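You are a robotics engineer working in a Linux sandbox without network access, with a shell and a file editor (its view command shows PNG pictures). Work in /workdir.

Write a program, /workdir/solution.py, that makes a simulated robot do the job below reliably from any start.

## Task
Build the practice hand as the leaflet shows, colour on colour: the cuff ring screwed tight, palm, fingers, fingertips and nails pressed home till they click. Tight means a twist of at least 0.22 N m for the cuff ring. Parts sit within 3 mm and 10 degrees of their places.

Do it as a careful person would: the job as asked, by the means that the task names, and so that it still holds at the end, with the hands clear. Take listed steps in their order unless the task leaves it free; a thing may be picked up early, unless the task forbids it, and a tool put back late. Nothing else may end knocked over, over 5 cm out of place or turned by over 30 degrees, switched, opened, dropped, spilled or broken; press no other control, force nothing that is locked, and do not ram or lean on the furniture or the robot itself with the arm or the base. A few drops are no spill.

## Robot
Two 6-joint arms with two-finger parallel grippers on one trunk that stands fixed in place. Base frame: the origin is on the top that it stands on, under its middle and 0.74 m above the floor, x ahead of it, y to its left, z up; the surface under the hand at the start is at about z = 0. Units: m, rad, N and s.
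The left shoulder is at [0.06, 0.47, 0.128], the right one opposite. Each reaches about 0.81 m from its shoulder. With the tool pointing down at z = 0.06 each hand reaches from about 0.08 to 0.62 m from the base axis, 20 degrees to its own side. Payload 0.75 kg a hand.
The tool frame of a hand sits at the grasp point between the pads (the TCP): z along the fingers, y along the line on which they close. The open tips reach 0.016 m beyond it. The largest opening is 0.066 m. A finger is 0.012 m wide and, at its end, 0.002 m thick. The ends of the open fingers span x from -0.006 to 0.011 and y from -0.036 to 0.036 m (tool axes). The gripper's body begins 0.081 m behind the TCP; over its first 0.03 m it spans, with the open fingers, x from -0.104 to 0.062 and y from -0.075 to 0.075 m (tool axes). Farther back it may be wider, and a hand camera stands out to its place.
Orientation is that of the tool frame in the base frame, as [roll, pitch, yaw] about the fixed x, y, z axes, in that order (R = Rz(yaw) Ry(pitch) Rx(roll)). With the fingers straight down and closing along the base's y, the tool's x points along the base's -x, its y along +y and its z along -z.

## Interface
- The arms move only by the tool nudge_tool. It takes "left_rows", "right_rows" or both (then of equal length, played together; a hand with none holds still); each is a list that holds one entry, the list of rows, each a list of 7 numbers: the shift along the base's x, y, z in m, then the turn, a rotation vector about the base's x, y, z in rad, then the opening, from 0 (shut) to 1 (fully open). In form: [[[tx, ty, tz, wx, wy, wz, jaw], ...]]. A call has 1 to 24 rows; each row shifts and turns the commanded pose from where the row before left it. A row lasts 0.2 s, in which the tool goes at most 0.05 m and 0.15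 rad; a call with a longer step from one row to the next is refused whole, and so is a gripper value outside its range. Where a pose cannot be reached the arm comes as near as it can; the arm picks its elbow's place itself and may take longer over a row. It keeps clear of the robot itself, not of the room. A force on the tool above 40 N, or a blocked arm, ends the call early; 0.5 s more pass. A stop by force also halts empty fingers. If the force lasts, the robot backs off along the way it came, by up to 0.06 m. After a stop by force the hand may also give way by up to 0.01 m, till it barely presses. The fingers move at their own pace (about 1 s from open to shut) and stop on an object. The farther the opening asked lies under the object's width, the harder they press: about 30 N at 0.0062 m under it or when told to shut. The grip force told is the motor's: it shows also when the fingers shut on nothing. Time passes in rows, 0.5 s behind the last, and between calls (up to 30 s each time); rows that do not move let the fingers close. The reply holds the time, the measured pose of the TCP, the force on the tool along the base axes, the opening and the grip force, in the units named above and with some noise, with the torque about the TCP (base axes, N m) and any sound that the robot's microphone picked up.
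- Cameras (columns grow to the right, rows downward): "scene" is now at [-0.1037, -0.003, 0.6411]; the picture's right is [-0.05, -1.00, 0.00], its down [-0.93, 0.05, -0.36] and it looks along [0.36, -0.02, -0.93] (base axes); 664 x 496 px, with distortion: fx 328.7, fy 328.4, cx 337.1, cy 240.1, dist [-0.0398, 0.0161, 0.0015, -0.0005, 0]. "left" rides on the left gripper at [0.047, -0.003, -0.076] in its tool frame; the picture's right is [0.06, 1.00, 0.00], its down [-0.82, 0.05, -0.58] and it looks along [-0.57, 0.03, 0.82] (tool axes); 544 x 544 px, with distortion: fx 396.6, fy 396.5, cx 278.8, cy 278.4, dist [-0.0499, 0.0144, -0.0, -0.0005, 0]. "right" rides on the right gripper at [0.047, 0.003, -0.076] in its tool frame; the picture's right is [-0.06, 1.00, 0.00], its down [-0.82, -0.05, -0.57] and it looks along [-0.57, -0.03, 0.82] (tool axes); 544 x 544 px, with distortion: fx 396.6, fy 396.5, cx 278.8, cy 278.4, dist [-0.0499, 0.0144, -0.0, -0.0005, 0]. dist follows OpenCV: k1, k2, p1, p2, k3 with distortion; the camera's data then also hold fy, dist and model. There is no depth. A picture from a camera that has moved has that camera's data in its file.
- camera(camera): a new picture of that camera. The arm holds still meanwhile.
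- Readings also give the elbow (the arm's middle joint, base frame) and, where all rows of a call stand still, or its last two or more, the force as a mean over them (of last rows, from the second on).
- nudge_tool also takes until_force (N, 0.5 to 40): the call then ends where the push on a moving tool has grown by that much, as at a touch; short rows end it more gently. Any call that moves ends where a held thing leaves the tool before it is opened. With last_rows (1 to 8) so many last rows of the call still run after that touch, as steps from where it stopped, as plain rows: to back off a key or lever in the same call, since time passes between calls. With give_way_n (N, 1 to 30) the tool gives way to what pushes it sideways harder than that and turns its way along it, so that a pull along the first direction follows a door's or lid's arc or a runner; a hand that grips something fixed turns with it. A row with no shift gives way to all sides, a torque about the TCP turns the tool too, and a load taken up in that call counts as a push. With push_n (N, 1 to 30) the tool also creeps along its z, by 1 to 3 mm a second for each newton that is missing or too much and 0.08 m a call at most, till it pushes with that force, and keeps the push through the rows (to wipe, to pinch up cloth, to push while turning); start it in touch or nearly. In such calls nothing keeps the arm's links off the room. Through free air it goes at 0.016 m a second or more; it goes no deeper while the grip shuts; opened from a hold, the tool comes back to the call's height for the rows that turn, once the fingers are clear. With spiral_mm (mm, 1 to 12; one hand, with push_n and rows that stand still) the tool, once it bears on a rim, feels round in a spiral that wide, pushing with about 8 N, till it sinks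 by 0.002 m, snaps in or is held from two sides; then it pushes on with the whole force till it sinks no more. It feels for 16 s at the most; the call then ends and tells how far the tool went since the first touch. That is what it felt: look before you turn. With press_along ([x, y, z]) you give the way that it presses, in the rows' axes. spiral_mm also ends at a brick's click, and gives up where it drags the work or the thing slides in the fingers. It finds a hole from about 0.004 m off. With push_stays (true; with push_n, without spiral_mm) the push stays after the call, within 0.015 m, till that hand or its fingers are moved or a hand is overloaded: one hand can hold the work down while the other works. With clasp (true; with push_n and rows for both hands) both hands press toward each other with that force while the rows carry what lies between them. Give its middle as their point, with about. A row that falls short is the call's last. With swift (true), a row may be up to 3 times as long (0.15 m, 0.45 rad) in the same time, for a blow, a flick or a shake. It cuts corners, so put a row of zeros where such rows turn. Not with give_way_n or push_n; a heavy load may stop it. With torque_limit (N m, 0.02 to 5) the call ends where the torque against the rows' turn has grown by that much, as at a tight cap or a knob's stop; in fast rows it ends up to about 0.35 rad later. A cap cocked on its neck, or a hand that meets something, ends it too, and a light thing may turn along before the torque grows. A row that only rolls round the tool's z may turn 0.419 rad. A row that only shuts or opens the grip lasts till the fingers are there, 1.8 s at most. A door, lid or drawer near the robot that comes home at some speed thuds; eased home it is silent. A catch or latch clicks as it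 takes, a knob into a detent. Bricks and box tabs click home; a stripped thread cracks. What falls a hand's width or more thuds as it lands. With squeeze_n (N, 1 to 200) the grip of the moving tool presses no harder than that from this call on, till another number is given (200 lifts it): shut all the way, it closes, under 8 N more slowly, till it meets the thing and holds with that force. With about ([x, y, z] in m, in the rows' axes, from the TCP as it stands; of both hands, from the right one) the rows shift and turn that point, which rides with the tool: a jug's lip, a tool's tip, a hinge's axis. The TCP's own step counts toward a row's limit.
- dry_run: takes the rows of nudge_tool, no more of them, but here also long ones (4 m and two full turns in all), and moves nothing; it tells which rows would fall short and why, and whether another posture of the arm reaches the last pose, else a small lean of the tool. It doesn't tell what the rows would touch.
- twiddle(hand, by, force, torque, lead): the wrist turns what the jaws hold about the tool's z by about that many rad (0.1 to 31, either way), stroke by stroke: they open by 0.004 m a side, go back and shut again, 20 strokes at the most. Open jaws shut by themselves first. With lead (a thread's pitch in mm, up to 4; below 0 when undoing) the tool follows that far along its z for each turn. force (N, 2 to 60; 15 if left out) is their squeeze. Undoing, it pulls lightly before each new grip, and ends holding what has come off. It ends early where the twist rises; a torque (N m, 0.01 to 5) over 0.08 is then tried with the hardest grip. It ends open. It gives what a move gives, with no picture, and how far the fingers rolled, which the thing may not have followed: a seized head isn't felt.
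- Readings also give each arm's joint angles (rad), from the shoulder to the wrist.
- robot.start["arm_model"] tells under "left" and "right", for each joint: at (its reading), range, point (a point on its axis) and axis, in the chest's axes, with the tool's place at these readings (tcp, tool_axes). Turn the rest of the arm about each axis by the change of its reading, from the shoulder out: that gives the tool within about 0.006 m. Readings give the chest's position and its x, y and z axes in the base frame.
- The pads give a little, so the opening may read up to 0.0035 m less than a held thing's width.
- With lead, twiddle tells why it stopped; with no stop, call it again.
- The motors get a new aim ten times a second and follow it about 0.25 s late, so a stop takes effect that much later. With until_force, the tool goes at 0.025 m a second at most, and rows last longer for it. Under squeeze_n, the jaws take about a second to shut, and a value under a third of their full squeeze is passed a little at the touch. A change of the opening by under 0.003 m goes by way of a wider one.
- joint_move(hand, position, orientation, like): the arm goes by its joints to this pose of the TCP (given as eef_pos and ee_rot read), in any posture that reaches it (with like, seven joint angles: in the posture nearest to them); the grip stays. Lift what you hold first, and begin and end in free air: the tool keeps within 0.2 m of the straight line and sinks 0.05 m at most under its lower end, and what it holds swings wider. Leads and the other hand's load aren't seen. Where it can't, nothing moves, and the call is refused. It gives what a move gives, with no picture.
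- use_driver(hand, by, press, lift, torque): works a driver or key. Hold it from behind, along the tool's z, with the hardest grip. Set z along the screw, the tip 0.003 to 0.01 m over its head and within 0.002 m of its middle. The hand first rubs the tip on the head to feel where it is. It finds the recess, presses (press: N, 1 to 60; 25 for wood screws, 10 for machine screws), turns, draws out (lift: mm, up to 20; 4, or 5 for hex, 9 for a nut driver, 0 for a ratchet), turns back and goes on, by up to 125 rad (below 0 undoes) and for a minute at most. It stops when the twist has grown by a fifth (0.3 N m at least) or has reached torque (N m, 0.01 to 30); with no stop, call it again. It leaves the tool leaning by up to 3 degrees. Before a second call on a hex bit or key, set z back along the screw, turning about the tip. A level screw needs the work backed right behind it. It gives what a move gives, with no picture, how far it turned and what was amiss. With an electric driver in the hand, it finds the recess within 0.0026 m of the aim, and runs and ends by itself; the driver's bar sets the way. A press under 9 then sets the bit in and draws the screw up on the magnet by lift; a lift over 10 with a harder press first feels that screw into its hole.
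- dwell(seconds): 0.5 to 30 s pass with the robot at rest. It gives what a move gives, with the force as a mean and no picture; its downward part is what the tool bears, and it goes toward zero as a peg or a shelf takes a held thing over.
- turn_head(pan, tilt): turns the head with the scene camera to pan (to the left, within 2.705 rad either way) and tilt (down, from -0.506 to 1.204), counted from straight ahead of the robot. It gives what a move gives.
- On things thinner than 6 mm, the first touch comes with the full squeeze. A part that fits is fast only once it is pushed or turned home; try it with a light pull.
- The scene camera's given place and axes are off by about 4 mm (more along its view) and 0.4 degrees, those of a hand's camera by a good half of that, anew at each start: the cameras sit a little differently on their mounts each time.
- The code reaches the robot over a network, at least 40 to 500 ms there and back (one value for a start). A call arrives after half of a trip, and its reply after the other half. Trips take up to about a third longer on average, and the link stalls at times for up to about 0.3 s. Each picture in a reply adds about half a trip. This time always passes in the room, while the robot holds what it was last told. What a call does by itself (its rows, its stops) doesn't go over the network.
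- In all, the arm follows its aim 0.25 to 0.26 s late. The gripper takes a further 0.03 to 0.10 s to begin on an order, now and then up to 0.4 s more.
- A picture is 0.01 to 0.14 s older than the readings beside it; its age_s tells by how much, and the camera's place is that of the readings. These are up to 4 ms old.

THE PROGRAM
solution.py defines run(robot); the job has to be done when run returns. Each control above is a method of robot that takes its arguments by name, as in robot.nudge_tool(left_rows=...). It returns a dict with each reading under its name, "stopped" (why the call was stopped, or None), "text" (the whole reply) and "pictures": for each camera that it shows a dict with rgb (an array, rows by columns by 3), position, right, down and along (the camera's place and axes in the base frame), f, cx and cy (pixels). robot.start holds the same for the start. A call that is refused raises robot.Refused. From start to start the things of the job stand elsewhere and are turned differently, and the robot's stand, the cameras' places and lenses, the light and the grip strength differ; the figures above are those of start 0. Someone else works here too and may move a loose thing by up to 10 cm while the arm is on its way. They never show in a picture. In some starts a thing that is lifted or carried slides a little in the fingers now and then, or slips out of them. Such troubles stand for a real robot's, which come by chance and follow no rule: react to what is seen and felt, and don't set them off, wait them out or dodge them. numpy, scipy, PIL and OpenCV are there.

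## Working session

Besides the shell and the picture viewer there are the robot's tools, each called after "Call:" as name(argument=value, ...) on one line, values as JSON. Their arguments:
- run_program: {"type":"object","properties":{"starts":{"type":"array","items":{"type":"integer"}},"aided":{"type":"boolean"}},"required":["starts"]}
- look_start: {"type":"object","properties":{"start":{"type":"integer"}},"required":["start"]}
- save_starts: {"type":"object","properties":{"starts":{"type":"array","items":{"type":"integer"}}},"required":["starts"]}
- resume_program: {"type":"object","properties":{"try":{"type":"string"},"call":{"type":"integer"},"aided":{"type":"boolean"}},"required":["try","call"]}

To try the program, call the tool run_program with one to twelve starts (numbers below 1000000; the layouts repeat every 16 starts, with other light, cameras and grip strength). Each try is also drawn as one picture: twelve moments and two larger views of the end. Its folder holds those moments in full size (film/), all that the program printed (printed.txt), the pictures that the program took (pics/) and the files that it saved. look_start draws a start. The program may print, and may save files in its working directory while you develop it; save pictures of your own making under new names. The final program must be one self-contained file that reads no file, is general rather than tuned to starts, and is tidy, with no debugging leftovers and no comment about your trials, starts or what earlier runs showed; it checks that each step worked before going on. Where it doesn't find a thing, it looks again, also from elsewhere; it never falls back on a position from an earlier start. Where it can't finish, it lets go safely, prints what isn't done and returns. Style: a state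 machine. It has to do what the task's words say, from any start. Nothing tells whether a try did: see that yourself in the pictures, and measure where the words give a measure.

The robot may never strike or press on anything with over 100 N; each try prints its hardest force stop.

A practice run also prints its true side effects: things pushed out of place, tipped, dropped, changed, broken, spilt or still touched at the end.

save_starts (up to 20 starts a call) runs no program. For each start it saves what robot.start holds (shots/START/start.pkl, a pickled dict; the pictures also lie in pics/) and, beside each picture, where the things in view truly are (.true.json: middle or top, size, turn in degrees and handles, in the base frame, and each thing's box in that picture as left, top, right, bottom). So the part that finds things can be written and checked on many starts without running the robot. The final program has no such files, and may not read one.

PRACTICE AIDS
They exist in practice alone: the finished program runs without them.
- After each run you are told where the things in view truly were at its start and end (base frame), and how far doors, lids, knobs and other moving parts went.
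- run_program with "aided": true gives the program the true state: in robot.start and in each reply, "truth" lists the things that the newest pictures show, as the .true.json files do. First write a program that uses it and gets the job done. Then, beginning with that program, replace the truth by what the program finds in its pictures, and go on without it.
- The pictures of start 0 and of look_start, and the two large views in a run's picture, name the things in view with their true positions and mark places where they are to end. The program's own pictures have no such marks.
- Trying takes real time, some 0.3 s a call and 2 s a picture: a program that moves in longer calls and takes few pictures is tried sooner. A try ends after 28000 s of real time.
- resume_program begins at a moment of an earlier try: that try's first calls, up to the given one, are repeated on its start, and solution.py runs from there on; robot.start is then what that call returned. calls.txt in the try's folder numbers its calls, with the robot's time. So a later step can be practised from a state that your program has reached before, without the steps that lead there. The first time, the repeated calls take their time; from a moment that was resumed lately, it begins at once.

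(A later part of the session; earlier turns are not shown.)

```bash
cd /workdir && awk 'length>125{print FILENAME": "FNR": "$0}' src/*.py; cat head.txt size_head.txt; cat src/d_arm.py; cat dev.py
```

```text
src/e_world.py: 123:             thing.shape = shape_of(thing.name, tuple(hidden + ["tab"] * (thing.kind == "nail" and isinstance(thing.on, Thing))))
src/f_space.py: 96:     blocks = [(pose([0.2, 0, -0.1]), (2, 2, 0.1), 0), (pose([-0.06, 0, 0.25], rot_y(-19 * DEG)), (0.034, 0.034, 0.42), 0.034),
src/g_plan.py: 217:                    key=lambda stroke: np.ptp(stroke[1][:, 5]) + min(leeway(stroke[1].mean(0)), 0.3) - 0.3 * is_parked(stroke[0]))
src/g_plan.py: 290:         track = top + 0.004 * UP + np.linspace(0.012, norm(ways) + 0.015, 30).T[..., None] * (ways / norm(ways)[:, None])[:, None]
src/g_plan.py: 330:         return Move(costs[a, k], world.arms[a], holds_of(board.name)[k], None, shifted(board.place, ways[merit.argmax()]), False)
src/j_survey.py: 114:             if thing.name in PARTS and thing in world.things.values() and (faded or thing in doubted) and not world.is_fast(thing):
"""Builds the practice hand: wrist, cuff ring, palm, fingers, fingertips and nails, colour on colour.

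The parts are found by fitting models of their shapes to the pictures. One filter holds their poses
together with the arms' own errors, so every look also calibrates the arm that takes it. The job
itself is the state machine Job at the end of this file.
"""
# ---------------------------------------------------------------- sizes of the kit's parts and of the jaws (mm)

# ---------------------------------------------------------------- the arms

UPPER_ARM = np.array([0.05955, 0.0, 0.3])
FOREARM, HAND = 0.3, 0.2
LOWEST = np.array([-3.05, -1.81, 0.04, -3.05, 0.15, -3.05])
HIGHEST = np.array([3.05, 1.22, 3.1, 3.05, 2.199, 3.05])
STIFFNESS = np.array([43.0, 265.0, 227.0, 10.0, 37.0, 10.4])       # N m per rad
SAG = np.array([0.0, 2.23, 2.12, 12.0, 8.8, 0.0]) * DEG            # per metre that the hand's weight has as a lever
SLACK = np.array([0.31, 0.04, 0.02, 0.1, 0.08, 0.32]) * DEG        # what a joint's friction holds back without load
OPENING = 0.066
DOWN = np.diag([-1.0, 1.0, -1.0])


class Trouble(Exception):
    """A step did not go as planned."""


class Unreachable(Trouble):
    """No way leads there."""


def links(shoulder, q):
    """The tool's pose, and a point on each joint's axis and that axis."""
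    waist = rot_z(q[..., 0])
    upper = waist @ rot_y(q[..., 1])
    fore = upper @ rot_y(q[..., 2]) @ rot_z(q[..., 3])
    tool = fore @ rot_y(q[..., 4]) @ rot_z(q[..., 5])
    elbow = shoulder + upper @ UPPER_ARM
    wrist = elbow + FOREARM * fore[..., 2]
    root = shoulder + 0 * elbow
    return (pose(wrist + HAND * tool[..., 2], tool), np.stack([root, root, elbow, wrist, wrist, wrist], -2),
            np.stack([waist[..., 2], waist[..., 1], waist[..., 1], fore[..., 2], fore[..., 1], tool[..., 2]], -2))


def jacobian(shoulder, q, point):
    _, points, axes = links(shoulder, q)
    return np.r_[np.cross(axes, point - points).T, axes.T]


def joints_for(shoulder, T):
    """The joint angles for one pose or many; NaN where the arm is too short."""
    R = T[..., :3, :3]
    w = T[..., :3, 3] - HAND * R[..., 2] - shoulder
    waist, out = np.arctan2(w[..., 1], w[..., 0]), np.hypot(w[..., 0], w[..., 1])
    upper, crook = norm(UPPER_ARM), np.arctan2(UPPER_ARM[0], UPPER_ARM[2])
    c = ((w * w).sum(-1) - upper ** 2 - FOREARM ** 2) / (2 * upper * FOREARM)
    bend = np.arccos(np.where(np.abs(c) < 1, c, np.nan))
    lift = np.arctan2(out, w[..., 2]) - np.arctan2(FOREARM * np.sin(bend), upper + FOREARM * np.cos(bend))
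    cw, sw, cp, sp = np.cos(waist), np.sin(waist), np.cos(lift + bend), np.sin(lift + bend)
    x, y, z = (np.einsum("...i,...ij->...j", np.stack(axis, -1), R)
               for axis in ((cw * cp, sw * cp, -sp), (-sw, cw, 0 * cw), (cw * sp, sw * sp, cp)))
    return np.stack([waist, lift - crook, bend + crook, np.arctan2(y[..., 2], x[..., 2]),
                     np.arccos(np.clip(z[..., 2], -1, 1)), np.arctan2(z[..., 1], -z[..., 0])], -1)


def lag_of(q):
    """How far the command must lead the joints against the arm's weight, and how much more against friction."""
    T, points, _ = links(np.zeros(3), q)
    sag = SAG * jacobian(np.zeros(3), q, points[3] + 0.03 * T[:3, 2])[2]
    return sag, SLACK + 0.64 * np.abs(sag)


def leeway(q):
    """How far the joints are from their limits, a stretched elbow counting as one."""
    return np.nan_to_num(np.minimum(np.minimum(q - LOWEST, HIGHEST - q).min(-1), q[..., 2] - 0.5), nan=-9)


class Belief:
    """The joint covariance of all that is estimated. Each owner holds its own mean and can shift it."""

    def __init__(self):
        self.slots, self.P = {}, np.zeros((0, 0))

    def reset(self, owner, spread):
        if owner not in self.slots:
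            self.slots[owner] = slice(len(self.P), len(self.P) + len(spread))
            self.P = np.pad(self.P, (0, len(spread)))
        self.fade(owner, np.zeros(len(spread)), spread)

    def drop(self, owner):
        slot = self.slots.pop(owner)
        self.P = np.delete(np.delete(self.P, slot, 0), slot, 1)
        size = slot.stop - slot.start
        self.slots = {other: s if s.start < slot.start else slice(s.start - size, s.stop - size)
                      for other, s in self.slots.items()}

    def fade(self, owner, keep, spread):
        slot = self.slots[owner]
        self.P[slot] *= keep[:, None]
        self.P[:, slot] *= keep
        self.P[slot, slot] += covariance(spread)

    def loosen(self, owner, spread):
        self.fade(owner, np.ones(len(spread)), spread)

    def spread(self, owner):
        return np.sqrt(np.diag(self.P)[self.slots[owner]])

    def map(self, owners):
        """How the owners' poses follow from the state."""
        G = np.zeros((6 * len(owners), len(self.P)))
        for k, owner in enumerate(owners):
            G[6 * k:6 * k + 6, self.slots[owner]] = owner.sway()
        return G

    def learn(self, G, prior, step, posterior):
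        gain = np.linalg.solve(prior, G @ self.P).T
        self.P -= gain @ (prior - posterior) @ gain.T
        self.P = (self.P + self.P.T) / 2
        change = gain @ step
        for owner, slot in self.slots.items():
            owner.shift(change[slot])


def covariance(spread):
    spread = np.asarray(spread, float)
    return np.diag(spread ** 2) if spread.ndim == 1 else spread


class Ears:
    """Counts the clicks of parts going home and the pops of parts coming loose."""

    def __init__(self):
        self.clicks = self.pops = 0

    @property
    def holding(self):
        return self.clicks - self.pops

    def listen(self, reply):
        for heard in re.findall(r"heard: (.*)", reply["text"]):
            self.clicks += len(re.findall(r"\b(snap|click)", heard))
            self.pops += len(re.findall(r"\bpop", heard))
        return reply


class Arm:
    """One arm. T is the true pose of its jaws: the readings, with the errors learnt so far."""

    PLAY = 0.12 * DEG

    def __init__(self, robot, side, belief, ears):
        self.robot, self.side, self.belief, self.ears = robot, side, belief, ears
        start = robot.start
        self.shoulder = np.array(start["chest position"]) + start["arm_model"][side]["point"][1]
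        self.unlearn()
        self.bias, self.jaw, self.held, self.q, self.aim = np.zeros(6), 1.0, None, None, None
        self.jaws, self.refusals = Body(None, np.eye(4), self), []
        self.take(start)
        self.eye = inv(self.told) @ camera_pose(start["pictures"][side])

    def unlearn(self):
        self.offsets, self.play, self.flange = np.zeros(6), np.zeros(6), pose([0.0011, 0.0001, 0.0016])
        self.belief.reset(self, np.r_[np.array([1.5, 1, 1, 3.5, 2, 3]) * DEG, [self.PLAY] * 6,
                                      [0.7 * MM] * 3, [0.25 * DEG] * 3])

    @property
    def place(self):
        return self.T

    def chain(self):
        return [self]

    def shift(self, step):
        self.offsets, self.play = self.offsets + step[:6], self.play + step[6:12]
        self.flange = nudged(self.flange, step[12:])
        self.T = self.pose_at(self.q)

    def sway(self):
        J = jacobian(self.shoulder, self.q + self.offsets, self.T[:3, 3])
        return np.c_[J, J, np.kron(np.eye(2), self.T[:3, :3])]

    def pose_at(self, q):
        return links(self.shoulder, q + self.offsets + self.play)[0] @ self.flange

    def joints_at(self, T):
        """The joint readings at which the jaws truly have this pose."""
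        return joints_for(self.shoulder, T @ inv(self.flange)) - self.offsets - self.play

    def take(self, reply):
        self.reply = reply
        self.force, self.torque = np.array(reply[self.side + "_wrist_force"]), np.array(reply[self.side + "_torque"])
        self.width = reply[self.side + "_grip_width"]
        self.jaws.shape = jaws_shape(self.width)
        turn = Rotation.from_euler("xyz", reply[self.side + "_ee_rot"]).as_matrix()
        self.is_at(pose(reply[self.side + "_eef_pos"], turn))

    def is_at(self, told):
        self.told = told
        q = joints_for(self.shoulder, told)
        if np.isnan(q).any():
            q = self.q
        if self.q is not None:
            keep = np.exp(-np.abs(q - self.q).max() / 0.15 - 0.01)
            self.play = self.play * keep
            self.belief.fade(self, np.r_[np.ones(6), [keep] * 6, np.ones(6)],
                             np.r_[[0.02 * DEG * (1 - keep)] * 6, [self.PLAY * np.sqrt(1 - keep ** 2)] * 6, np.zeros(6)])
        self.q = q
        self.T = self.pose_at(q)

    def call(self, tool, **arguments):
        self.take(self.ears.listen(getattr(self.robot, tool)(**arguments)))

    def sync(self):
        """Sets the command to a known pose: the one at which the arm stays where it is."""
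        self.aim, self.bias = self.q + lag_of(self.q)[0], np.zeros(6)
        T = links(self.shoulder, self.aim)[0]
        try:
            self.call("joint_move", hand=self.side, position=T[:3, 3].tolist(),
                      orientation=Rotation.from_matrix(T[:3, :3]).as_euler("xyz").tolist(),
                      like=self.reply[self.side + "_joint angles"])
        except self.robot.Refused:
            pass

    def send(self, rows, **options):
        """False if the torque limit ended the rows; any other stop is trouble."""
        for k in range(0, len(rows), 24):
            self.call("nudge_tool", **{self.side + "_rows": [np.array(rows[k:k + 24]).tolist()]}, **options)
            stop, text = self.reply["stopped"], self.reply["text"]
            if stop or "would meet" in text:
                self.aim = self.q.copy()
                if "now the measured one" not in text:
                    self.sync()
                if not stop:
                    self.refusals.append(self.q)
                    raise Unreachable(f"the {self.side} arm would meet the robot")
                if "torque" not in stop:
                    raise Trouble(f"the {self.side} arm was stopped: {stop}")
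                return False
        return True

    def command(self, aims, jaw=None, pace=1.0, rest=0, **options):
        """Takes the command through these joint angles."""
        self.jaw = self.jaw if jaw is None else jaw
        rows = []
        for a, b in zip([self.aim] + list(aims), aims):
            count = 1
            while True:
                poses = links(self.shoulder, np.linspace(a, b, count + 1))[0]
                steps = np.array([gap(B, A) for A, B in zip(poses, poses[1:])])
                over = max(norm(steps[:, :3]).max() / 0.047, norm(steps[:, 3:]).max() / 0.143,
                           np.abs(b - a).max() / count / 0.2) / pace
                if over <= 1:
                    break
                count = int(np.ceil(count * over))
            rows += [np.r_[step, self.jaw] for step in steps]
        self.aim = np.array(aims[-1])
        return self.send(rows + [np.r_[np.zeros(6), self.jaw]] * rest, **options)

    def follow(self, path, free=True, **options):
        """Takes the joints through these readings, with the command ahead of their friction and sag.
        What error is left after moves through free air, as from a load, is learnt as a bias."""
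        sag, slack = lag_of(self.q)
        aims, lead = [], np.clip((self.aim - self.q - sag - self.bias) / slack, -1, 1)
        for last, q in zip([self.q] + list(path), path):
            way, (sag, slack) = np.clip((q - last) / (0.12 * DEG), -1, 1), lag_of(q)
            lead = lead + np.abs(way) * (np.sign(way) - lead)
            aims.append(q + sag + self.bias + lead * slack)
        self.command(aims, **options)
        if free and np.abs(self.q - q).max() < 1.5 * DEG:
            self.bias = self.bias + 0.25 * (q - self.q) * (np.abs(way) == 1)

    def line(self, T, pitch=0.02):
        """Joint readings along the straight way to T."""
        step = gap(T, self.T)
        count = int(np.ceil(max(norm(step[:3]) / pitch, norm(step[3:]) / (5 * pitch), 1)))
        return [self.joints_at(nudged(self.T, step * k / count)) for k in range(1, count + 1)]

    def go(self, T, pitch=0.02, **options):
        path = self.line(T, pitch)
        if leeway(np.array(path)).min() < -0.1:
            raise Unreachable(f"the {self.side} arm is at the end of a joint")
        self.follow(path, **options)

    def settle(self, T, point, tolerance, tries):
        """Repeats a move till this point of the tool is at its place. False if it stays far off."""
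        def error():
            return norm((carry(T, point) - carry(self.T, point)) * (1, 1, 0.4))

        for _ in range(tries):
            if error() > tolerance:
                self.go(T)
        return error() < 0.0025

    def give(self, point, force):
        """How far each soft joint gives under a force at the point."""
        return jacobian(self.shoulder, self.q, point)[:3].T @ force / STIFFNESS

    def sinking(self, force):
        """How far the tool must be sent below what it rests on, to bear down with so many newtons at least."""
        J = jacobian(self.shoulder, self.q, self.T[:3, 3])[2]
        return min(0.0015 + force * J / STIFFNESS @ J, 0.009)

    def push(self, point, force, back=(0, 0)):
        """Adds this force at the point, and the one that brings the point back sideways by so much."""
        J = jacobian(self.shoulder, self.q, point)[:2]
        self.command([self.aim + self.give(point, force + np.r_[np.linalg.solve(J / STIFFNESS @ J.T, back), 0])])

    def relax(self, bearing=0.0):
        """Takes all force off the tool, but for so many newtons downward."""
        self.command([self.q + lag_of(self.q)[0] + self.bias + self.give(self.T[:3, 3], -bearing * UP)])

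    def roll(self, angle, sink=0.0, **options):
        """Turns the last joint alone (clockwise, looking along the fingers), going down a little."""
        aim = joints_for(self.shoulder, shifted(links(self.shoulder, self.aim)[0], -sink * UP))
        return self.command([np.r_[aim[:5], self.aim[5] + angle]], **options)

    def grip(self, width):
        self.jaw = min(width / OPENING, 1.0)
        self.send([np.r_[np.zeros(6), self.jaw]] * 2)

    def picture(self):
        reply = self.ears.listen(self.robot.camera(camera=self.side))
        return View(reply["pictures"][self.side], self, self.eye)
"""loads the src pieces into one namespace, with development helpers"""
import glob,pickle,json,os,sys,time
def _load():
    g=globals()
    if not os.path.exists('/workdir/src/a_size.py'): g['DIM']=json.load(open('/workdir/dim.json'))
    for f in sorted(glob.glob('/workdir/src/[a-z]_*.py')): exec(compile(open(f).read(),f,'exec'),g)
_load()
np.set_printoptions(precision=2,suppress=True,linewidth=220)
from PIL import Image
U=np.array([1e3]*3+[57.3]*3)
def overlay(view,bodies,r=None,centre=None,size=400,label='',flip=True):
    d=Drawing(view,bodies); e=d.edges(2.5)
    im=np.clip(view.rgb,0,255).astype(np.uint8)
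    if centre is None: centre=view.size/2
    if r is None: r=view.size.max()/2
    s=size/(2*r); M=np.array([[s,0,size/2-s*centre[0]],[0,s,size/2-s*centre[1]]])
    if flip: M=np.array([[-s,0,size/2+s*centre[0]],[0,-s,size/2+s*centre[1]]])
    im=cv2.warpAffine(im,M,(size,size),flags=cv2.INTER_CUBIC)
    if e is not None and len(e['uv']):
        off,sc=find_edges(view,e,2)
        for uv,o,c in zip(e['uv']@M[:,:2].T+M[:,2],off,sc):
            cv2.circle(im,tuple(int(x) for x in np.round(uv*4)),3,(0,255,0) if c>.15 and abs(o)<1 else (255,0,255),-1,cv2.LINE_AA,2)
    cv2.putText(im,label,(2,12),0,0.42,(255,255,0),1,cv2.LINE_AA)
    return im
def grid(ims,out='/workdir/v/m.png',cols=5):
    ims=list(ims); cols=min(cols,len(ims)); ims+= [np.zeros_like(ims[0])]*(-len(ims)%cols)
    Image.fromarray(np.vstack([np.hstack(ims[i:i+cols]) for i in range(0,len(ims),cols)])).save(out)
def myname(n):
    for k in ('base','wrist','ring','palm'):
        if k in n: return k
    if 'board' in n or n=='leaflet': return n
    return n.split('-')[0].split()[0]+(' nail' if 'nail' in n else ' tip' if 'tip' in n else ' finger')
def true_pose(t):
    s=shape_of(myname(t['name'])); R=rot_z(t['yaw']*DEG); m=s.middle.copy(); m[2]=0
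    return pose(np.r_[t['centre'][:2],t['foot_top_z'][0]+(0.006 if 'nail tip' in t['name'] else 0)]-R@m,R)
def layout(start):
    T={}
    for f in glob.glob(f'/workdir/shots/{start%16}/pics/*.true.json'):
        d=json.load(open(f)); T.update({myname(x['name']):x for x in (d if isinstance(d,list) else d['things'])})
    return T
class Tap:
    """stands in for the robot: counts calls, keeps truth and prints unusual text"""
    def __init__(s,robot): s.r=robot; s.start=robot.start; s.Refused=robot.Refused; s.n=0; s.pics=0; s.truth={}; s.note(robot.start); s.clock=0
    def note(s,r): s.now={myname(t['name']):t for t in r.get('truth',[])}; s.truth.update({myname(t['name']):t for t in r.get('truth',[])}); s.clock=r.get('clock',getattr(s,'clock',0))
    def __getattr__(s,k):
        def f(**kw):
            if s.n>s.__dict__.get('limit',1e9): raise Stop()
            r=getattr(s.r,k)(**kw); s.n+=1; s.pics+=k=='camera'; s.note(r)
            extra=[l for l in r['text'].split('\n') if l and not l.startswith(('clock','left_','right_','chest','head pan','left joints allow','right joints allow','picture','The picture','stops so far'))]
            if k not in('camera',) and extra: print('   [%d %s]'%(s.n,k),*dict.fromkeys(x.replace('; the commanded pose is now the measured one','; RESET') for x in extra))
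            return r
        return f
class Fixed:
    def __init__(s): s.T=np.eye(4)
def shot(s): return pickle.load(open(f'/workdir/shots/{s}/start.pkl','rb'))
def scene_view(pic): return View(pic,Fixed(),camera_pose(pic))
class Dummy:
    def __init__(s,start): s.start=start
def keep(view):
    """a view, frozen, small enough to store"""
    import copy
    v=copy.copy(view); v.masks={}; v.carrier=Fixed(); v.carrier.T=view.carrier.T.copy(); v.rgb=np.clip(view.rgb*200,0,65535).astype(np.uint16); return v
def thaw(v):
    v.rgb=v.rgb.astype(np.float32)/200 if v.rgb.dtype==np.uint16 else v.rgb; return v
def lying_pose(t,roll=0.):
    n=myname(t['name']); s=shape_of(n); R=rot_z(t['yaw']*DEG)@rot_x(t['tilt']*DEG)@rot_z(roll*(n!='palm'))
    return pose(np.array(t['centre'])-R@s.middle,R)
def quiet(): sys.stdout=open('log.txt','w',buffering=1)
Fixed.chain=lambda s:[s]
Fixed.place=property(lambda s:s.T)
def errors(w,truth):
    out=[]
    for n,t in w.things.items():
        if n in truth and n!='leaflet':
            x=truth[n]; e=(t.middle-x['centre'])*1e3; dy=wrap(heading(t.place[:3,0])-x['yaw']*DEG)/DEG*(n!='ring')
            if x['tilt']>30: dy=0
            out.append((n,e.round(1).tolist(),round(float(dy)),round(tilt_of(t.place)/DEG-x['tilt'])))
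    return out
def spy():
    """logs looks and keeps small overlays"""
    look=World.look
    def wrapped(w,view,subjects=(),**k):
        t0=time.time(); arm=view.carrier; before=arm.T; rel=[inv(arm.T)@s.place for s in subjects]
        ok=look(w,view,subjects,**k)
        if subjects:
            print('  look %d %s %s'%(w.robot.n,arm.side[0],'ok' if ok else 'FAIL'),*['|%s m%.2f n%d d%s'%(s.name,s.match,s.seen,np.round(gap(s.place,arm.T@x)*U,1).tolist()) for s,x in zip(subjects,rel)])
            s=subjects[-1]; d=norm(s.middle-view.T[:3,3]); r=float(np.clip(396*.75*norm(s.shape.high-s.shape.low)/d,110,280))
            m=[(b,b.mute,b.match,b.seen) for b in list(w.things.values())]
            for b in subjects: b.mute=False
            im=overlay(view,w.in_sight(view)+[arm.jaws],r=r,centre=view.project(s.middle)[0],size=380,label='%d %s %s'%(w.robot.n,s.name,'' if ok else 'FAIL'))
            Image.fromarray(im).save('o_%04d.jpg'%w.robot.n,quality=88)
        return ok
    World.look=wrapped
    g=globals(); rec=g['recognise']; rs=g['respin']
    def recognise(w,view,around,blob,names):
        t0=time.time(); x=rec(w,view,around,blob,names); print('  recognise',w.robot.n,blob.point,'%.3f'%blob.size,x and (x.name,round(float(x.score),2),round(tilt_of(x.T)/DEG)),'%.1fs'%(time.time()-t0)); return x
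    def respin(w,view,thing,*a):
        x=rs(w,view,thing,*a)
        if x is not None: print('  RESPIN',w.robot.n,thing.name,gap(x,thing.place)*U)
        return x
    g['recognise']=recognise; g['respin']=respin
    sp=g['slid_pose']
    def slid_pose(w,view,thing):
        x=sp(w,view,thing)
        if x is not None: print('  SLID',w.robot.n,thing.name,(gap(x,thing.T)*U).round(1).tolist())
        return x
    g['slid_pose']=slid_pose
def dump(w,name):
    r=w.robot; hold=[w,w.head]+w.arms
    for x in hold: x.robot=None
    pickle.dump((w,r.n,r.truth),open(name,'wb'))
    for x in hold: x.robot=r
def sheet(run,first=0,count=24,cols=6,size=300,pick=None):
    F=sorted(glob.glob(f'/workdir/runs/{run}*/o_*.jpg')); F=[f for f in F if (int(f[-8:-4]) in pick if pick else int(f[-8:-4])>=first)][:count]
    grid([np.array(Image.open(f).resize((size,size),Image.LANCZOS)) for f in F],cols=cols)
def trace():
    """logs the states and the details of inserting"""
    g=globals()
    for st in State:
        n=st.name.lower()
        if hasattr(Job,n):
            def wrap_(fn,n):
                def f(job):
                    h=job.handling; t0=time.time()
                    print('#%d %s %s %s'%(job.world.robot.n,n.upper(),job.task,desc(h.move) if h and n in('approach','carry') else ''))
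                    if n in('choose',): checkpoint(job)
                    return fn(job)
                return f
            setattr(Job,n,wrap_(getattr(Job,n),n))
    def after(cls,n,text):
        fn=getattr(cls,n)
        def f(s,*a,**k):
            r=fn(s,*a,**k); t=text(s,r,*a)
            if t: print('   ',n,t)
            return r
        setattr(cls,n,f)
    def off(h): return '%d off %s F %s w%.1f'%(h.world.robot.n,np.round(gap(inv(h.goal)@h.thing.place,np.eye(4))*U,1).tolist(),h.arm.force.round().tolist(),h.arm.width*1e3)
    for n in ('lower','press','draw_out'): after(Handling,n,lambda h,r,*a:off(h))
    after(Handling,'lift',lambda h,r:'%s in hand %s w%.1f'%(r,np.round(gap(h.thing.T,inv(h.move.hold.pose))*U,1).tolist(),h.arm.width*1e3))
    after(Arm,'settle',lambda a,r,T,p,*_:'%d %s'%(a.robot.n,np.round((carry(a.T,p)-carry(T,p))*1e3,1).tolist()))
    after(Arm,'roll',lambda a,r,x,*_:'%d %s by %.0f q6 %.0f Tz %.2f F %s z %.1f'%(a.robot.n,r,x/DEG,a.q[5]/DEG,a.torque[2],a.force.round().tolist(),a.T[2,3]*1e3))
    def pushed(a,r,*_):
        h=JOB[0].handling
        return h and a.held and '%s lag %s'%(off(h),np.round((a.aim-a.q-lag_of(a.q)[0]-a.bias)/DEG,1).tolist())
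    after(Arm,'push',pushed)
    after(Arm,'grip',lambda a,r,x:x==0 and '%d w%.1f f%.0f'%(a.robot.n,a.width*1e3,a.reply[a.side+'_gripper_force']))
    after(Handling,'touch_ground',lambda h,r:'%s low %.1f'%(np.round(gap(h.thing.place,h.arm.T@inv(h.move.hold.pose))*U,1).tolist(),carry(h.arm.T,jaw_points(.02))[:,2].min()*1e3))
    after(Turning,'screw',lambda s,r,*a:'%.0f %s %s'%(r[0]/DEG,r[1],truth_of(s.world,'ring','base')))
    after(Turning,'move_base',lambda s,r,goal:'left %s %s'%(gap(goal,s.world['base'].place)*U,truth_of(s.world,'base')))
    after(Handling,'let_go',lambda h,r:true_off(h.world,h.thing.name))
    after(Survey,'run',lambda s,r,*a:'missing %s bad %s'%(s.missing(),[e for e in errors(s.world,s.world.robot.truth) if norm(e[1])>7 or abs(e[2])>8 or abs(e[3])>8]))
def truth_of(w,*names): return [(n,t['centre'],t['yaw'],t['tilt'],t['foot_top_z']) for n in names for t in [w.robot.truth.get(n)] if t]
def true_off(w,n):
    T=w.robot.truth
    if n not in T or 'base' not in T: return 'no truth'
    return 'TRUE %s %s tilt %s'%(n,np.round(gap(inv(true_pose(T['base'])@goal_of(n))@true_pose(T[n]),np.eye(4))*U)[[0,1,2,5]].tolist(),T[n]['tilt'])
def desc(m):
    R=m.hold.pose[:3,:3]; return '%s %.1f L%d b%d%s'%(m.arm.side[0],m.cost,round(np.arccos(np.clip(-R[2,2],-1,1))/DEG)*(1 if R[2,0]<1e-6 else -1),round(heading(-R[:,1])/DEG+90)%360,'' if m.final else ' ->(%.2f,%.2f)'%tuple(m.goal[:2,3]))
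def checkpoint(job,kind='cp',more=()):
    w=job.world; r=w.robot; hold=[w,w.head]+w.arms; bodies=list(w.things.values())+[a.jaws for a in w.arms]; shapes=[b.shape for b in bodies]
    for x in hold: x.robot=None
    for b in bodies: b.shape=None
    try: pickle.dump((job,r.n,r.truth,*more),open('%s_%04d.pkl'%(kind,r.n),'wb'))
    finally:
        for x in hold: x.robot=r
        for b,s in zip(bodies,shapes): b.shape=s
def revive(w):
    w.dress(); w.__dict__.setdefault('ghosts',{})
    for a in w.arms: a.jaws.shape=jaws_shape(a.width)
    return w
def snaps(job):
    """keeps the state before each hand picture"""
    picture=Arm.picture
    def f(arm):
        v=picture(arm); r=job.world.robot; checkpoint(job,'sn',(arm.side,r.now,sys._getframe(1).f_code.co_name)); return v
    Arm.picture=f
def snap(run,n):
    from ts import pic
    run=glob.glob(f'/workdir/runs/{run}')[0]; job,n,_,side,now,who=pickle.load(open(f'{run}/sn_{n:04d}.pkl','rb')); w=revive(job.world); a=w.arms[side=='right']
    w.robot=Dummy(None); w.robot.n=n; w.robot.truth=now
    return job,w,View(pic(run,n,''),a,a.eye),now,who
def restore(robot,run,n):
    job,n,truth=pickle.load(open(glob.glob(f'/workdir/runs/{run}*/cp_{n:04d}.pkl')[0],'rb')); w=job.world; r=Tap(robot); r.n=n; r.truth=truth
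    for x in [w,w.head]+w.arms: x.robot=r
    revive(w); job.__dict__.setdefault('last',None); job.__dict__.setdefault('owed',0); job.__dict__.setdefault('board_tries',3); return job
class Stop(Exception): pass
JOB=[None]
def drive(robot,resume=None,until=None,calls=4000,choose=None):
    """runs the job with logging; until: a part after which to stop"""
    import traceback
    quiet(); spy(); trace(); t0=time.time(); msg=''
    job=restore(robot,*resume) if resume else Job(Tap(robot)); r=job.world.robot; r.limit=r.n+calls; snaps(job); JOB[0]=job
    Job.choose0=choose or Job.choose
    Job.choose=lambda s:(_ for _ in ()).throw(Stop()) if until and all(s.world.is_seated(n) for n in until) else Job.choose0(s)
    if resume: Job.ready=lambda s: State.CHOOSE
    try: job.run()
    except Stop: msg='stopped'
    except Exception as e: traceback.print_exc(file=sys.stdout); msg=repr(e)
    sys.stdout=sys.__stdout__
    print(msg,'seated',sum(job.world.is_seated(n) for n in PARTS),'owed',job.world.clicks_owed,'tight',job.tight,dict(job.setbacks),r.n,'calls',round(time.time()-t0),'s')
```

```bash
cd /workdir && cat src/l_job.py src/i_move.py
```

```text
# ---------------------------------------------------------------- the state machine

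State = Enum("State", "READY SURVEY CHOOSE TURN_BASE SCREW SHIFT_BOARD APPROACH RAKE GRASP HAND_OVER CARRY "
                      "PUT PRESS LET_GO RECOVER INSPECT FINISH END")
PATIENCE = 14           # setbacks that one step may have
HOPELESS = 90           # the cost from which a move leads nowhere


class Job:
    """Each state is a method that gives the next state. Trouble in any of them leads to RECOVER."""

    def __init__(self, robot):
        self.world = World(robot)
        self.surveyor, self.planner = Survey(self.world), Planner(self.world)
        self.turning, self.handling = Turning(self.world, self.planner), None
        self.task, self.setbacks, self.doubted = "finding the parts", Counter(), []
        self.base_goal, self.strokes, self.screwed, self.tight = None, 0, 0.0, False
        self.pressed, self.last, self.owed, self.board_tries = Counter(), None, 0, 3

    def run(self):
        state = State.READY
        while state is not State.END:
            try:
                state = getattr(self, state.name.lower())()
            except (Trouble, self.world.robot.Refused) as trouble:
                state = self.set_back(trouble, state)

    def set_back(self, trouble, state):
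        print(f"{self.task}: {trouble}")
        self.setbacks[self.task] += 1
        if isinstance(trouble, Lost):
            self.doubted.append(trouble.thing)
        if self.handling:
            self.planner.failures.append((self.handling.thing.name, self.handling.move))
        if self.setbacks[self.task] > PATIENCE + 3:
            return State.END if state is State.FINISH else State.FINISH
        return State.RECOVER

    def ready(self):
        for arm in self.world.arms:
            self.world.find_jaws(arm)
            arm.sync()
        self.world.strangers = [(pose([0.3, 0, 0.06]), (0.25, 0.36, 0.06), 0)]
        return State.SURVEY

    def survey(self):
        self.surveyor.run(self.doubted)
        self.doubted = []
        return State.CHOOSE

    def choose(self):
        world, planner, self.handling = self.world, self.planner, None
        if not world.is_seated("ring"):
            self.screwed, self.tight = 0.0, False
        elif not self.tight:
            return State.SCREW
        if world.clicks_owed > self.owed and world.is_seated(self.last) and self.pressed[self.last] < 2:
            return State.PRESS
        self.owed = max(world.clicks_owed, 0)
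        names = next(filter(None, ([name for name in step if not world.is_seated(name)] for step in STEPS)), None)
        if names is None:
            return State.INSPECT if self.owed else State.FINISH
        if names == ["wrist"] and self.base_is_amiss():
            return State.TURN_BASE
        if names == STEPS[-1] and self.board_tries:
            return State.SHIFT_BOARD
        found = [name for name in names if name in world.things]
        if not found:
            self.task = f"finding the {names[0]}"
            self.setbacks[self.task] += 3
            return State.SURVEY if self.setbacks[self.task] < PATIENCE else State.FINISH
        options, base = [], world["base"].place
        for name in planner.order(names, base, {name: planner.fetching(name, base) for name in names})[1]:
            if name in found and all(move.cost > 12 for _, move in options):
                options.append((name, planner.move(world[name], planner.taking(world[name]))))
        name, move = min(options, key=lambda option: option[1].cost)
        self.task = f"the {name}"
        if move.cost > HOPELESS:
            self.doubted.append(world[name])
            self.setbacks[self.task] += 2
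            raise Unreachable("no hand can bring it to its place")
        self.handling = Handling(world, world[name], move)
        return State.APPROACH

    def base_is_amiss(self):
        """Whether the base should first be turned so that the hands reach all its places well."""
        world = self.world
        if self.base_goal is None or norm((self.base_goal - world["base"].place)[:3, 3]) > 0.05:
            self.base_goal = self.planner.place_for_base()
        step = gap(self.base_goal, world["base"].place)
        return self.strokes < 6 and (abs(step[5]) > 8 * DEG or norm(step[:3]) > 0.02)

    def turn_base(self):
        self.task, self.strokes = "the base", self.strokes + 1
        self.turning.move_base(self.base_goal)
        return State.CHOOSE

    def screw(self):
        world, self.task = self.world, "the ring"
        turned, tight = self.turning.screw(2 * np.pi)
        self.screwed += turned
        if tight and self.screwed < 1.2 * np.pi:
            self.screwed += self.turning.screw(-self.screwed - 0.5)[0]
            raise Trouble("it went on askew")
        if not tight and self.screwed > 10 * np.pi:
            self.screwed = 0.0
            raise Lost(world["ring"])
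        rest = 0 if tight else max(RING_REST - PITCH * self.screwed / (2 * np.pi), 0)
        world.put("ring", shifted(seat_of("ring")[1], rest * UP), UNSCREWED, world["base"])
        if tight:
            self.tight = True
            world.put("wrist", seat_of("wrist")[1], SEATED * (2, 2, 1, 1, 1, 4), world["base"])
            self.turning.find_wrist()
        return State.CHOOSE

    def shift_board(self):
        self.task, self.board_tries = "the nail board", self.board_tries - 1
        move = self.planner.board_shift()
        if move.cost > 12:
            self.board_tries = 0
            return State.CHOOSE
        self.handling = Handling(self.world, self.world["nail board"], move)
        if self.handling.approach():
            self.handling.draw_board()
            self.board_tries = 0
        return State.CHOOSE

    def approach(self):
        if self.handling.approach():
            return State.GRASP if self.handling.move.hold.width else State.RAKE
        self.setbacks[self.task] += 0.5
        return State.CHOOSE if self.setbacks[self.task] < PATIENCE else State.FINISH

    def rake(self):
        self.handling.rake()
        self.setbacks[self.task] += 1
        return State.SURVEY

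    def grasp(self):
        self.handling.grasp()
        return self.onward() if self.handling.lift() else self.plan_anew(direct=True)

    def onward(self):
        return State.HAND_OVER if isinstance(self.handling.move.on, Arm) else State.CARRY

    def plan_anew(self, direct):
        handling = self.handling
        move = self.planner.move(handling.thing, self.planner.holding(handling.thing), direct)
        handling.move = move if move.cost < np.inf else self.planner.shedding(handling.thing, handling.move)
        return self.onward()

    def hand_over(self):
        self.handling.hand_over(self.planner.meeting(self.handling.thing, self.handling.move))
        return self.plan_anew(direct=True)

    def carry(self):
        self.handling.carry()
        return State.PUT

    def put(self):
        if self.handling.move.on is None:
            self.handling.set_down()
        else:
            self.handling.insert()
        return State.LET_GO

    def press(self):
        """A click is missing: the last part is pressed again, and with it all that carries it."""
        self.task = f"the {self.last}"
        self.pressed[self.last] += 1
        move = self.planner.pressing(self.world[self.last])
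        if move.cost > HOPELESS:
            return State.CHOOSE
        handling = self.handling = Handling(self.world, self.world[self.last], move)
        handling.approach()
        handling.grasp()
        handling.prick_ears()
        handling.lower(0)
        handling.press_home()
        return State.LET_GO

    def let_go(self):
        handling = self.handling
        if handling.move.final:
            self.last = handling.thing.name
        else:
            self.setbacks[self.task] += 1
        handling.let_go()
        return State.CHOOSE if self.setbacks[self.task] < PATIENCE else State.FINISH

    def recover(self):
        """Puts down what is still held, frees the hands and takes stock."""
        world, handling = self.world, self.handling
        if handling and handling.arm.held:
            if handling.still_holds() and not handling.aborted:
                if not handling.abort():
                    return State.LET_GO
                return self.plan_anew(direct=False)
            handling.abandon()
        self.handling = None
        for arm in world.arms:
            withdraw(world, arm)
        return State.SURVEY if self.setbacks[self.task] < PATIENCE else State.FINISH

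    def inspect(self):
        """All is put on, but a click is missing: either something has come off, or it needs pressing."""
        self.task, self.last = "the last look", min(STEPS[-1], key=lambda name: self.pressed[name])
        if self.pressed[self.last] >= 2:
            return State.FINISH
        if not self.surveyor.confirm(self.world[self.last]):
            self.doubted += self.world[self.last].chain()
            raise Trouble("something has come off")
        return State.PRESS

    def finish(self):
        undone = [name for name in PARTS if not self.world.is_seated(name)]
        undone += ["screwing the ring tight"] * (not self.tight) + ["a part has not clicked"] * (self.world.clicks_owed > 0)
        print("Not done: " + ", ".join(undone) if undone else "The hand is built.")
        self.task = "clearing the hands"
        self.setbacks[self.task] += 2 * PATIENCE
        if self.handling and self.handling.arm.held:
            self.handling.abandon()
        for arm in self.world.arms:
            withdraw(self.world, arm)
            park(self.world, arm)
        return State.END


def run(robot):
    Job(robot).run()
# ---------------------------------------------------------------- getting about

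SIGHT = np.array([-0.44, 0.0, 0.9])         # a line of sight between the open jaws, in the tool's frame


def travel(world, arm, goal, jaw=None):
    """Takes the arm round everything to these joint readings."""
    if leeway(goal) < -0.05:
        raise Unreachable(f"the {arm.side} arm does not reach there")
    width = arm.width if jaw is None else max(arm.width, jaw * OPENING)
    for _ in range(3):
        path = Space(world, arm, load=arm.held, at_once=True).route(arm.q, goal, width)
        if path is None:
            raise Unreachable(f"the {arm.side} arm finds no free way")
        arm.follow([q for q in path for _ in range(2)][:-1], jaw=jaw, pace=0.75)
        if np.abs(arm.q - goal).max() < 2.5 * DEG:
            return
        arm.sync()
    raise Trouble(f"the {arm.side} arm does not get where it should")


def is_parked(arm):
    return np.abs(arm.q - PARKED).max() < 0.1


def park(world, arm):
    if not is_parked(arm):
        travel(world, arm, PARKED)


def withdraw(world, arm):
    """Opens the jaws a little and takes them back from whatever they are at."""
    if is_parked(arm):
        return
    arm.relax()
    arm.grip(loosened(arm.width))
    ways = [back_off(arm.T, 0.04), shifted(arm.T, 0.04 * UP), shifted(arm.T, -0.04 * arm.T[:3, 2])]
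    strain = Space(world, arm, at_once=True).strain([np.array(ways)], [arm.width])
    if strain.min() < np.inf:
        arm.go(ways[strain.argmin()], pace=0.4)


def take_turn(world, arm):
    """One arm works at a time."""
    for other in world.arms:
        if other is not arm:
            park(world, other)


def viewpoint(world, point, distance, arms, shun=(), leave_out=()):
    """An arm and its joint readings for a clear look at the point, not from the bearings to be shunned."""
    bearing, lean, far = (a.ravel() for a in np.meshgrid(BEARINGS[::2], np.array([0, 10, 22, 35]) * DEG,
                                                         distance * np.array([1, 1.2, 1.5])))
    turn, best = leaning(bearing, lean), (np.inf, None, None)
    for arm in arms:
        space = Space(world, arm)
        eye = point - far[:, None] * (turn @ SIGHT)
        T = pose(eye - turn @ arm.eye[:3, 3], turn)
        q = arm.joints_at(T)
        cost = (space.strain([T, shifted(T, -0.015 * UP)], [OPENING]) + 3 * np.abs(lean - 10 * DEG)
                + 5 * (far / distance - 1) + 0.8 * np.nan_to_num(sweep(q, arm.q)) + 1.5 * is_parked(arm))
        ray = np.linspace(np.broadcast_to(point, eye.shape), eye, 12, axis=1)[:, 2:]
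        cost += 3 * (Space(world, arm, leave_out).room(ray, 0.012) < 0)
        for seen in shun:
            cost += 4 * np.clip(1 - np.abs(wrap(bearing - seen)) / (100 * DEG), 0, 1)
        if cost.min() < best[0]:
            best = cost.min(), arm, q[cost.argmin()]
    if best[1] is None:
        raise Unreachable("no arm can look there")
    return best[1:]


def look_at(world, point, distance, arms=None, shun=(), leave_out=()):
    shun = list(shun)
    for _ in range(3):
        arm, q = viewpoint(world, point, distance, arms or world.arms, shun, leave_out)
        try:
            take_turn(world, arm)
            travel(world, arm, q, jaw=1.0)
            return arm.picture()
        except Unreachable:
            shun.append(heading((arm.pose_at(q) @ arm.eye)[:3, 2]))
    raise Unreachable("no arm can look there")
```

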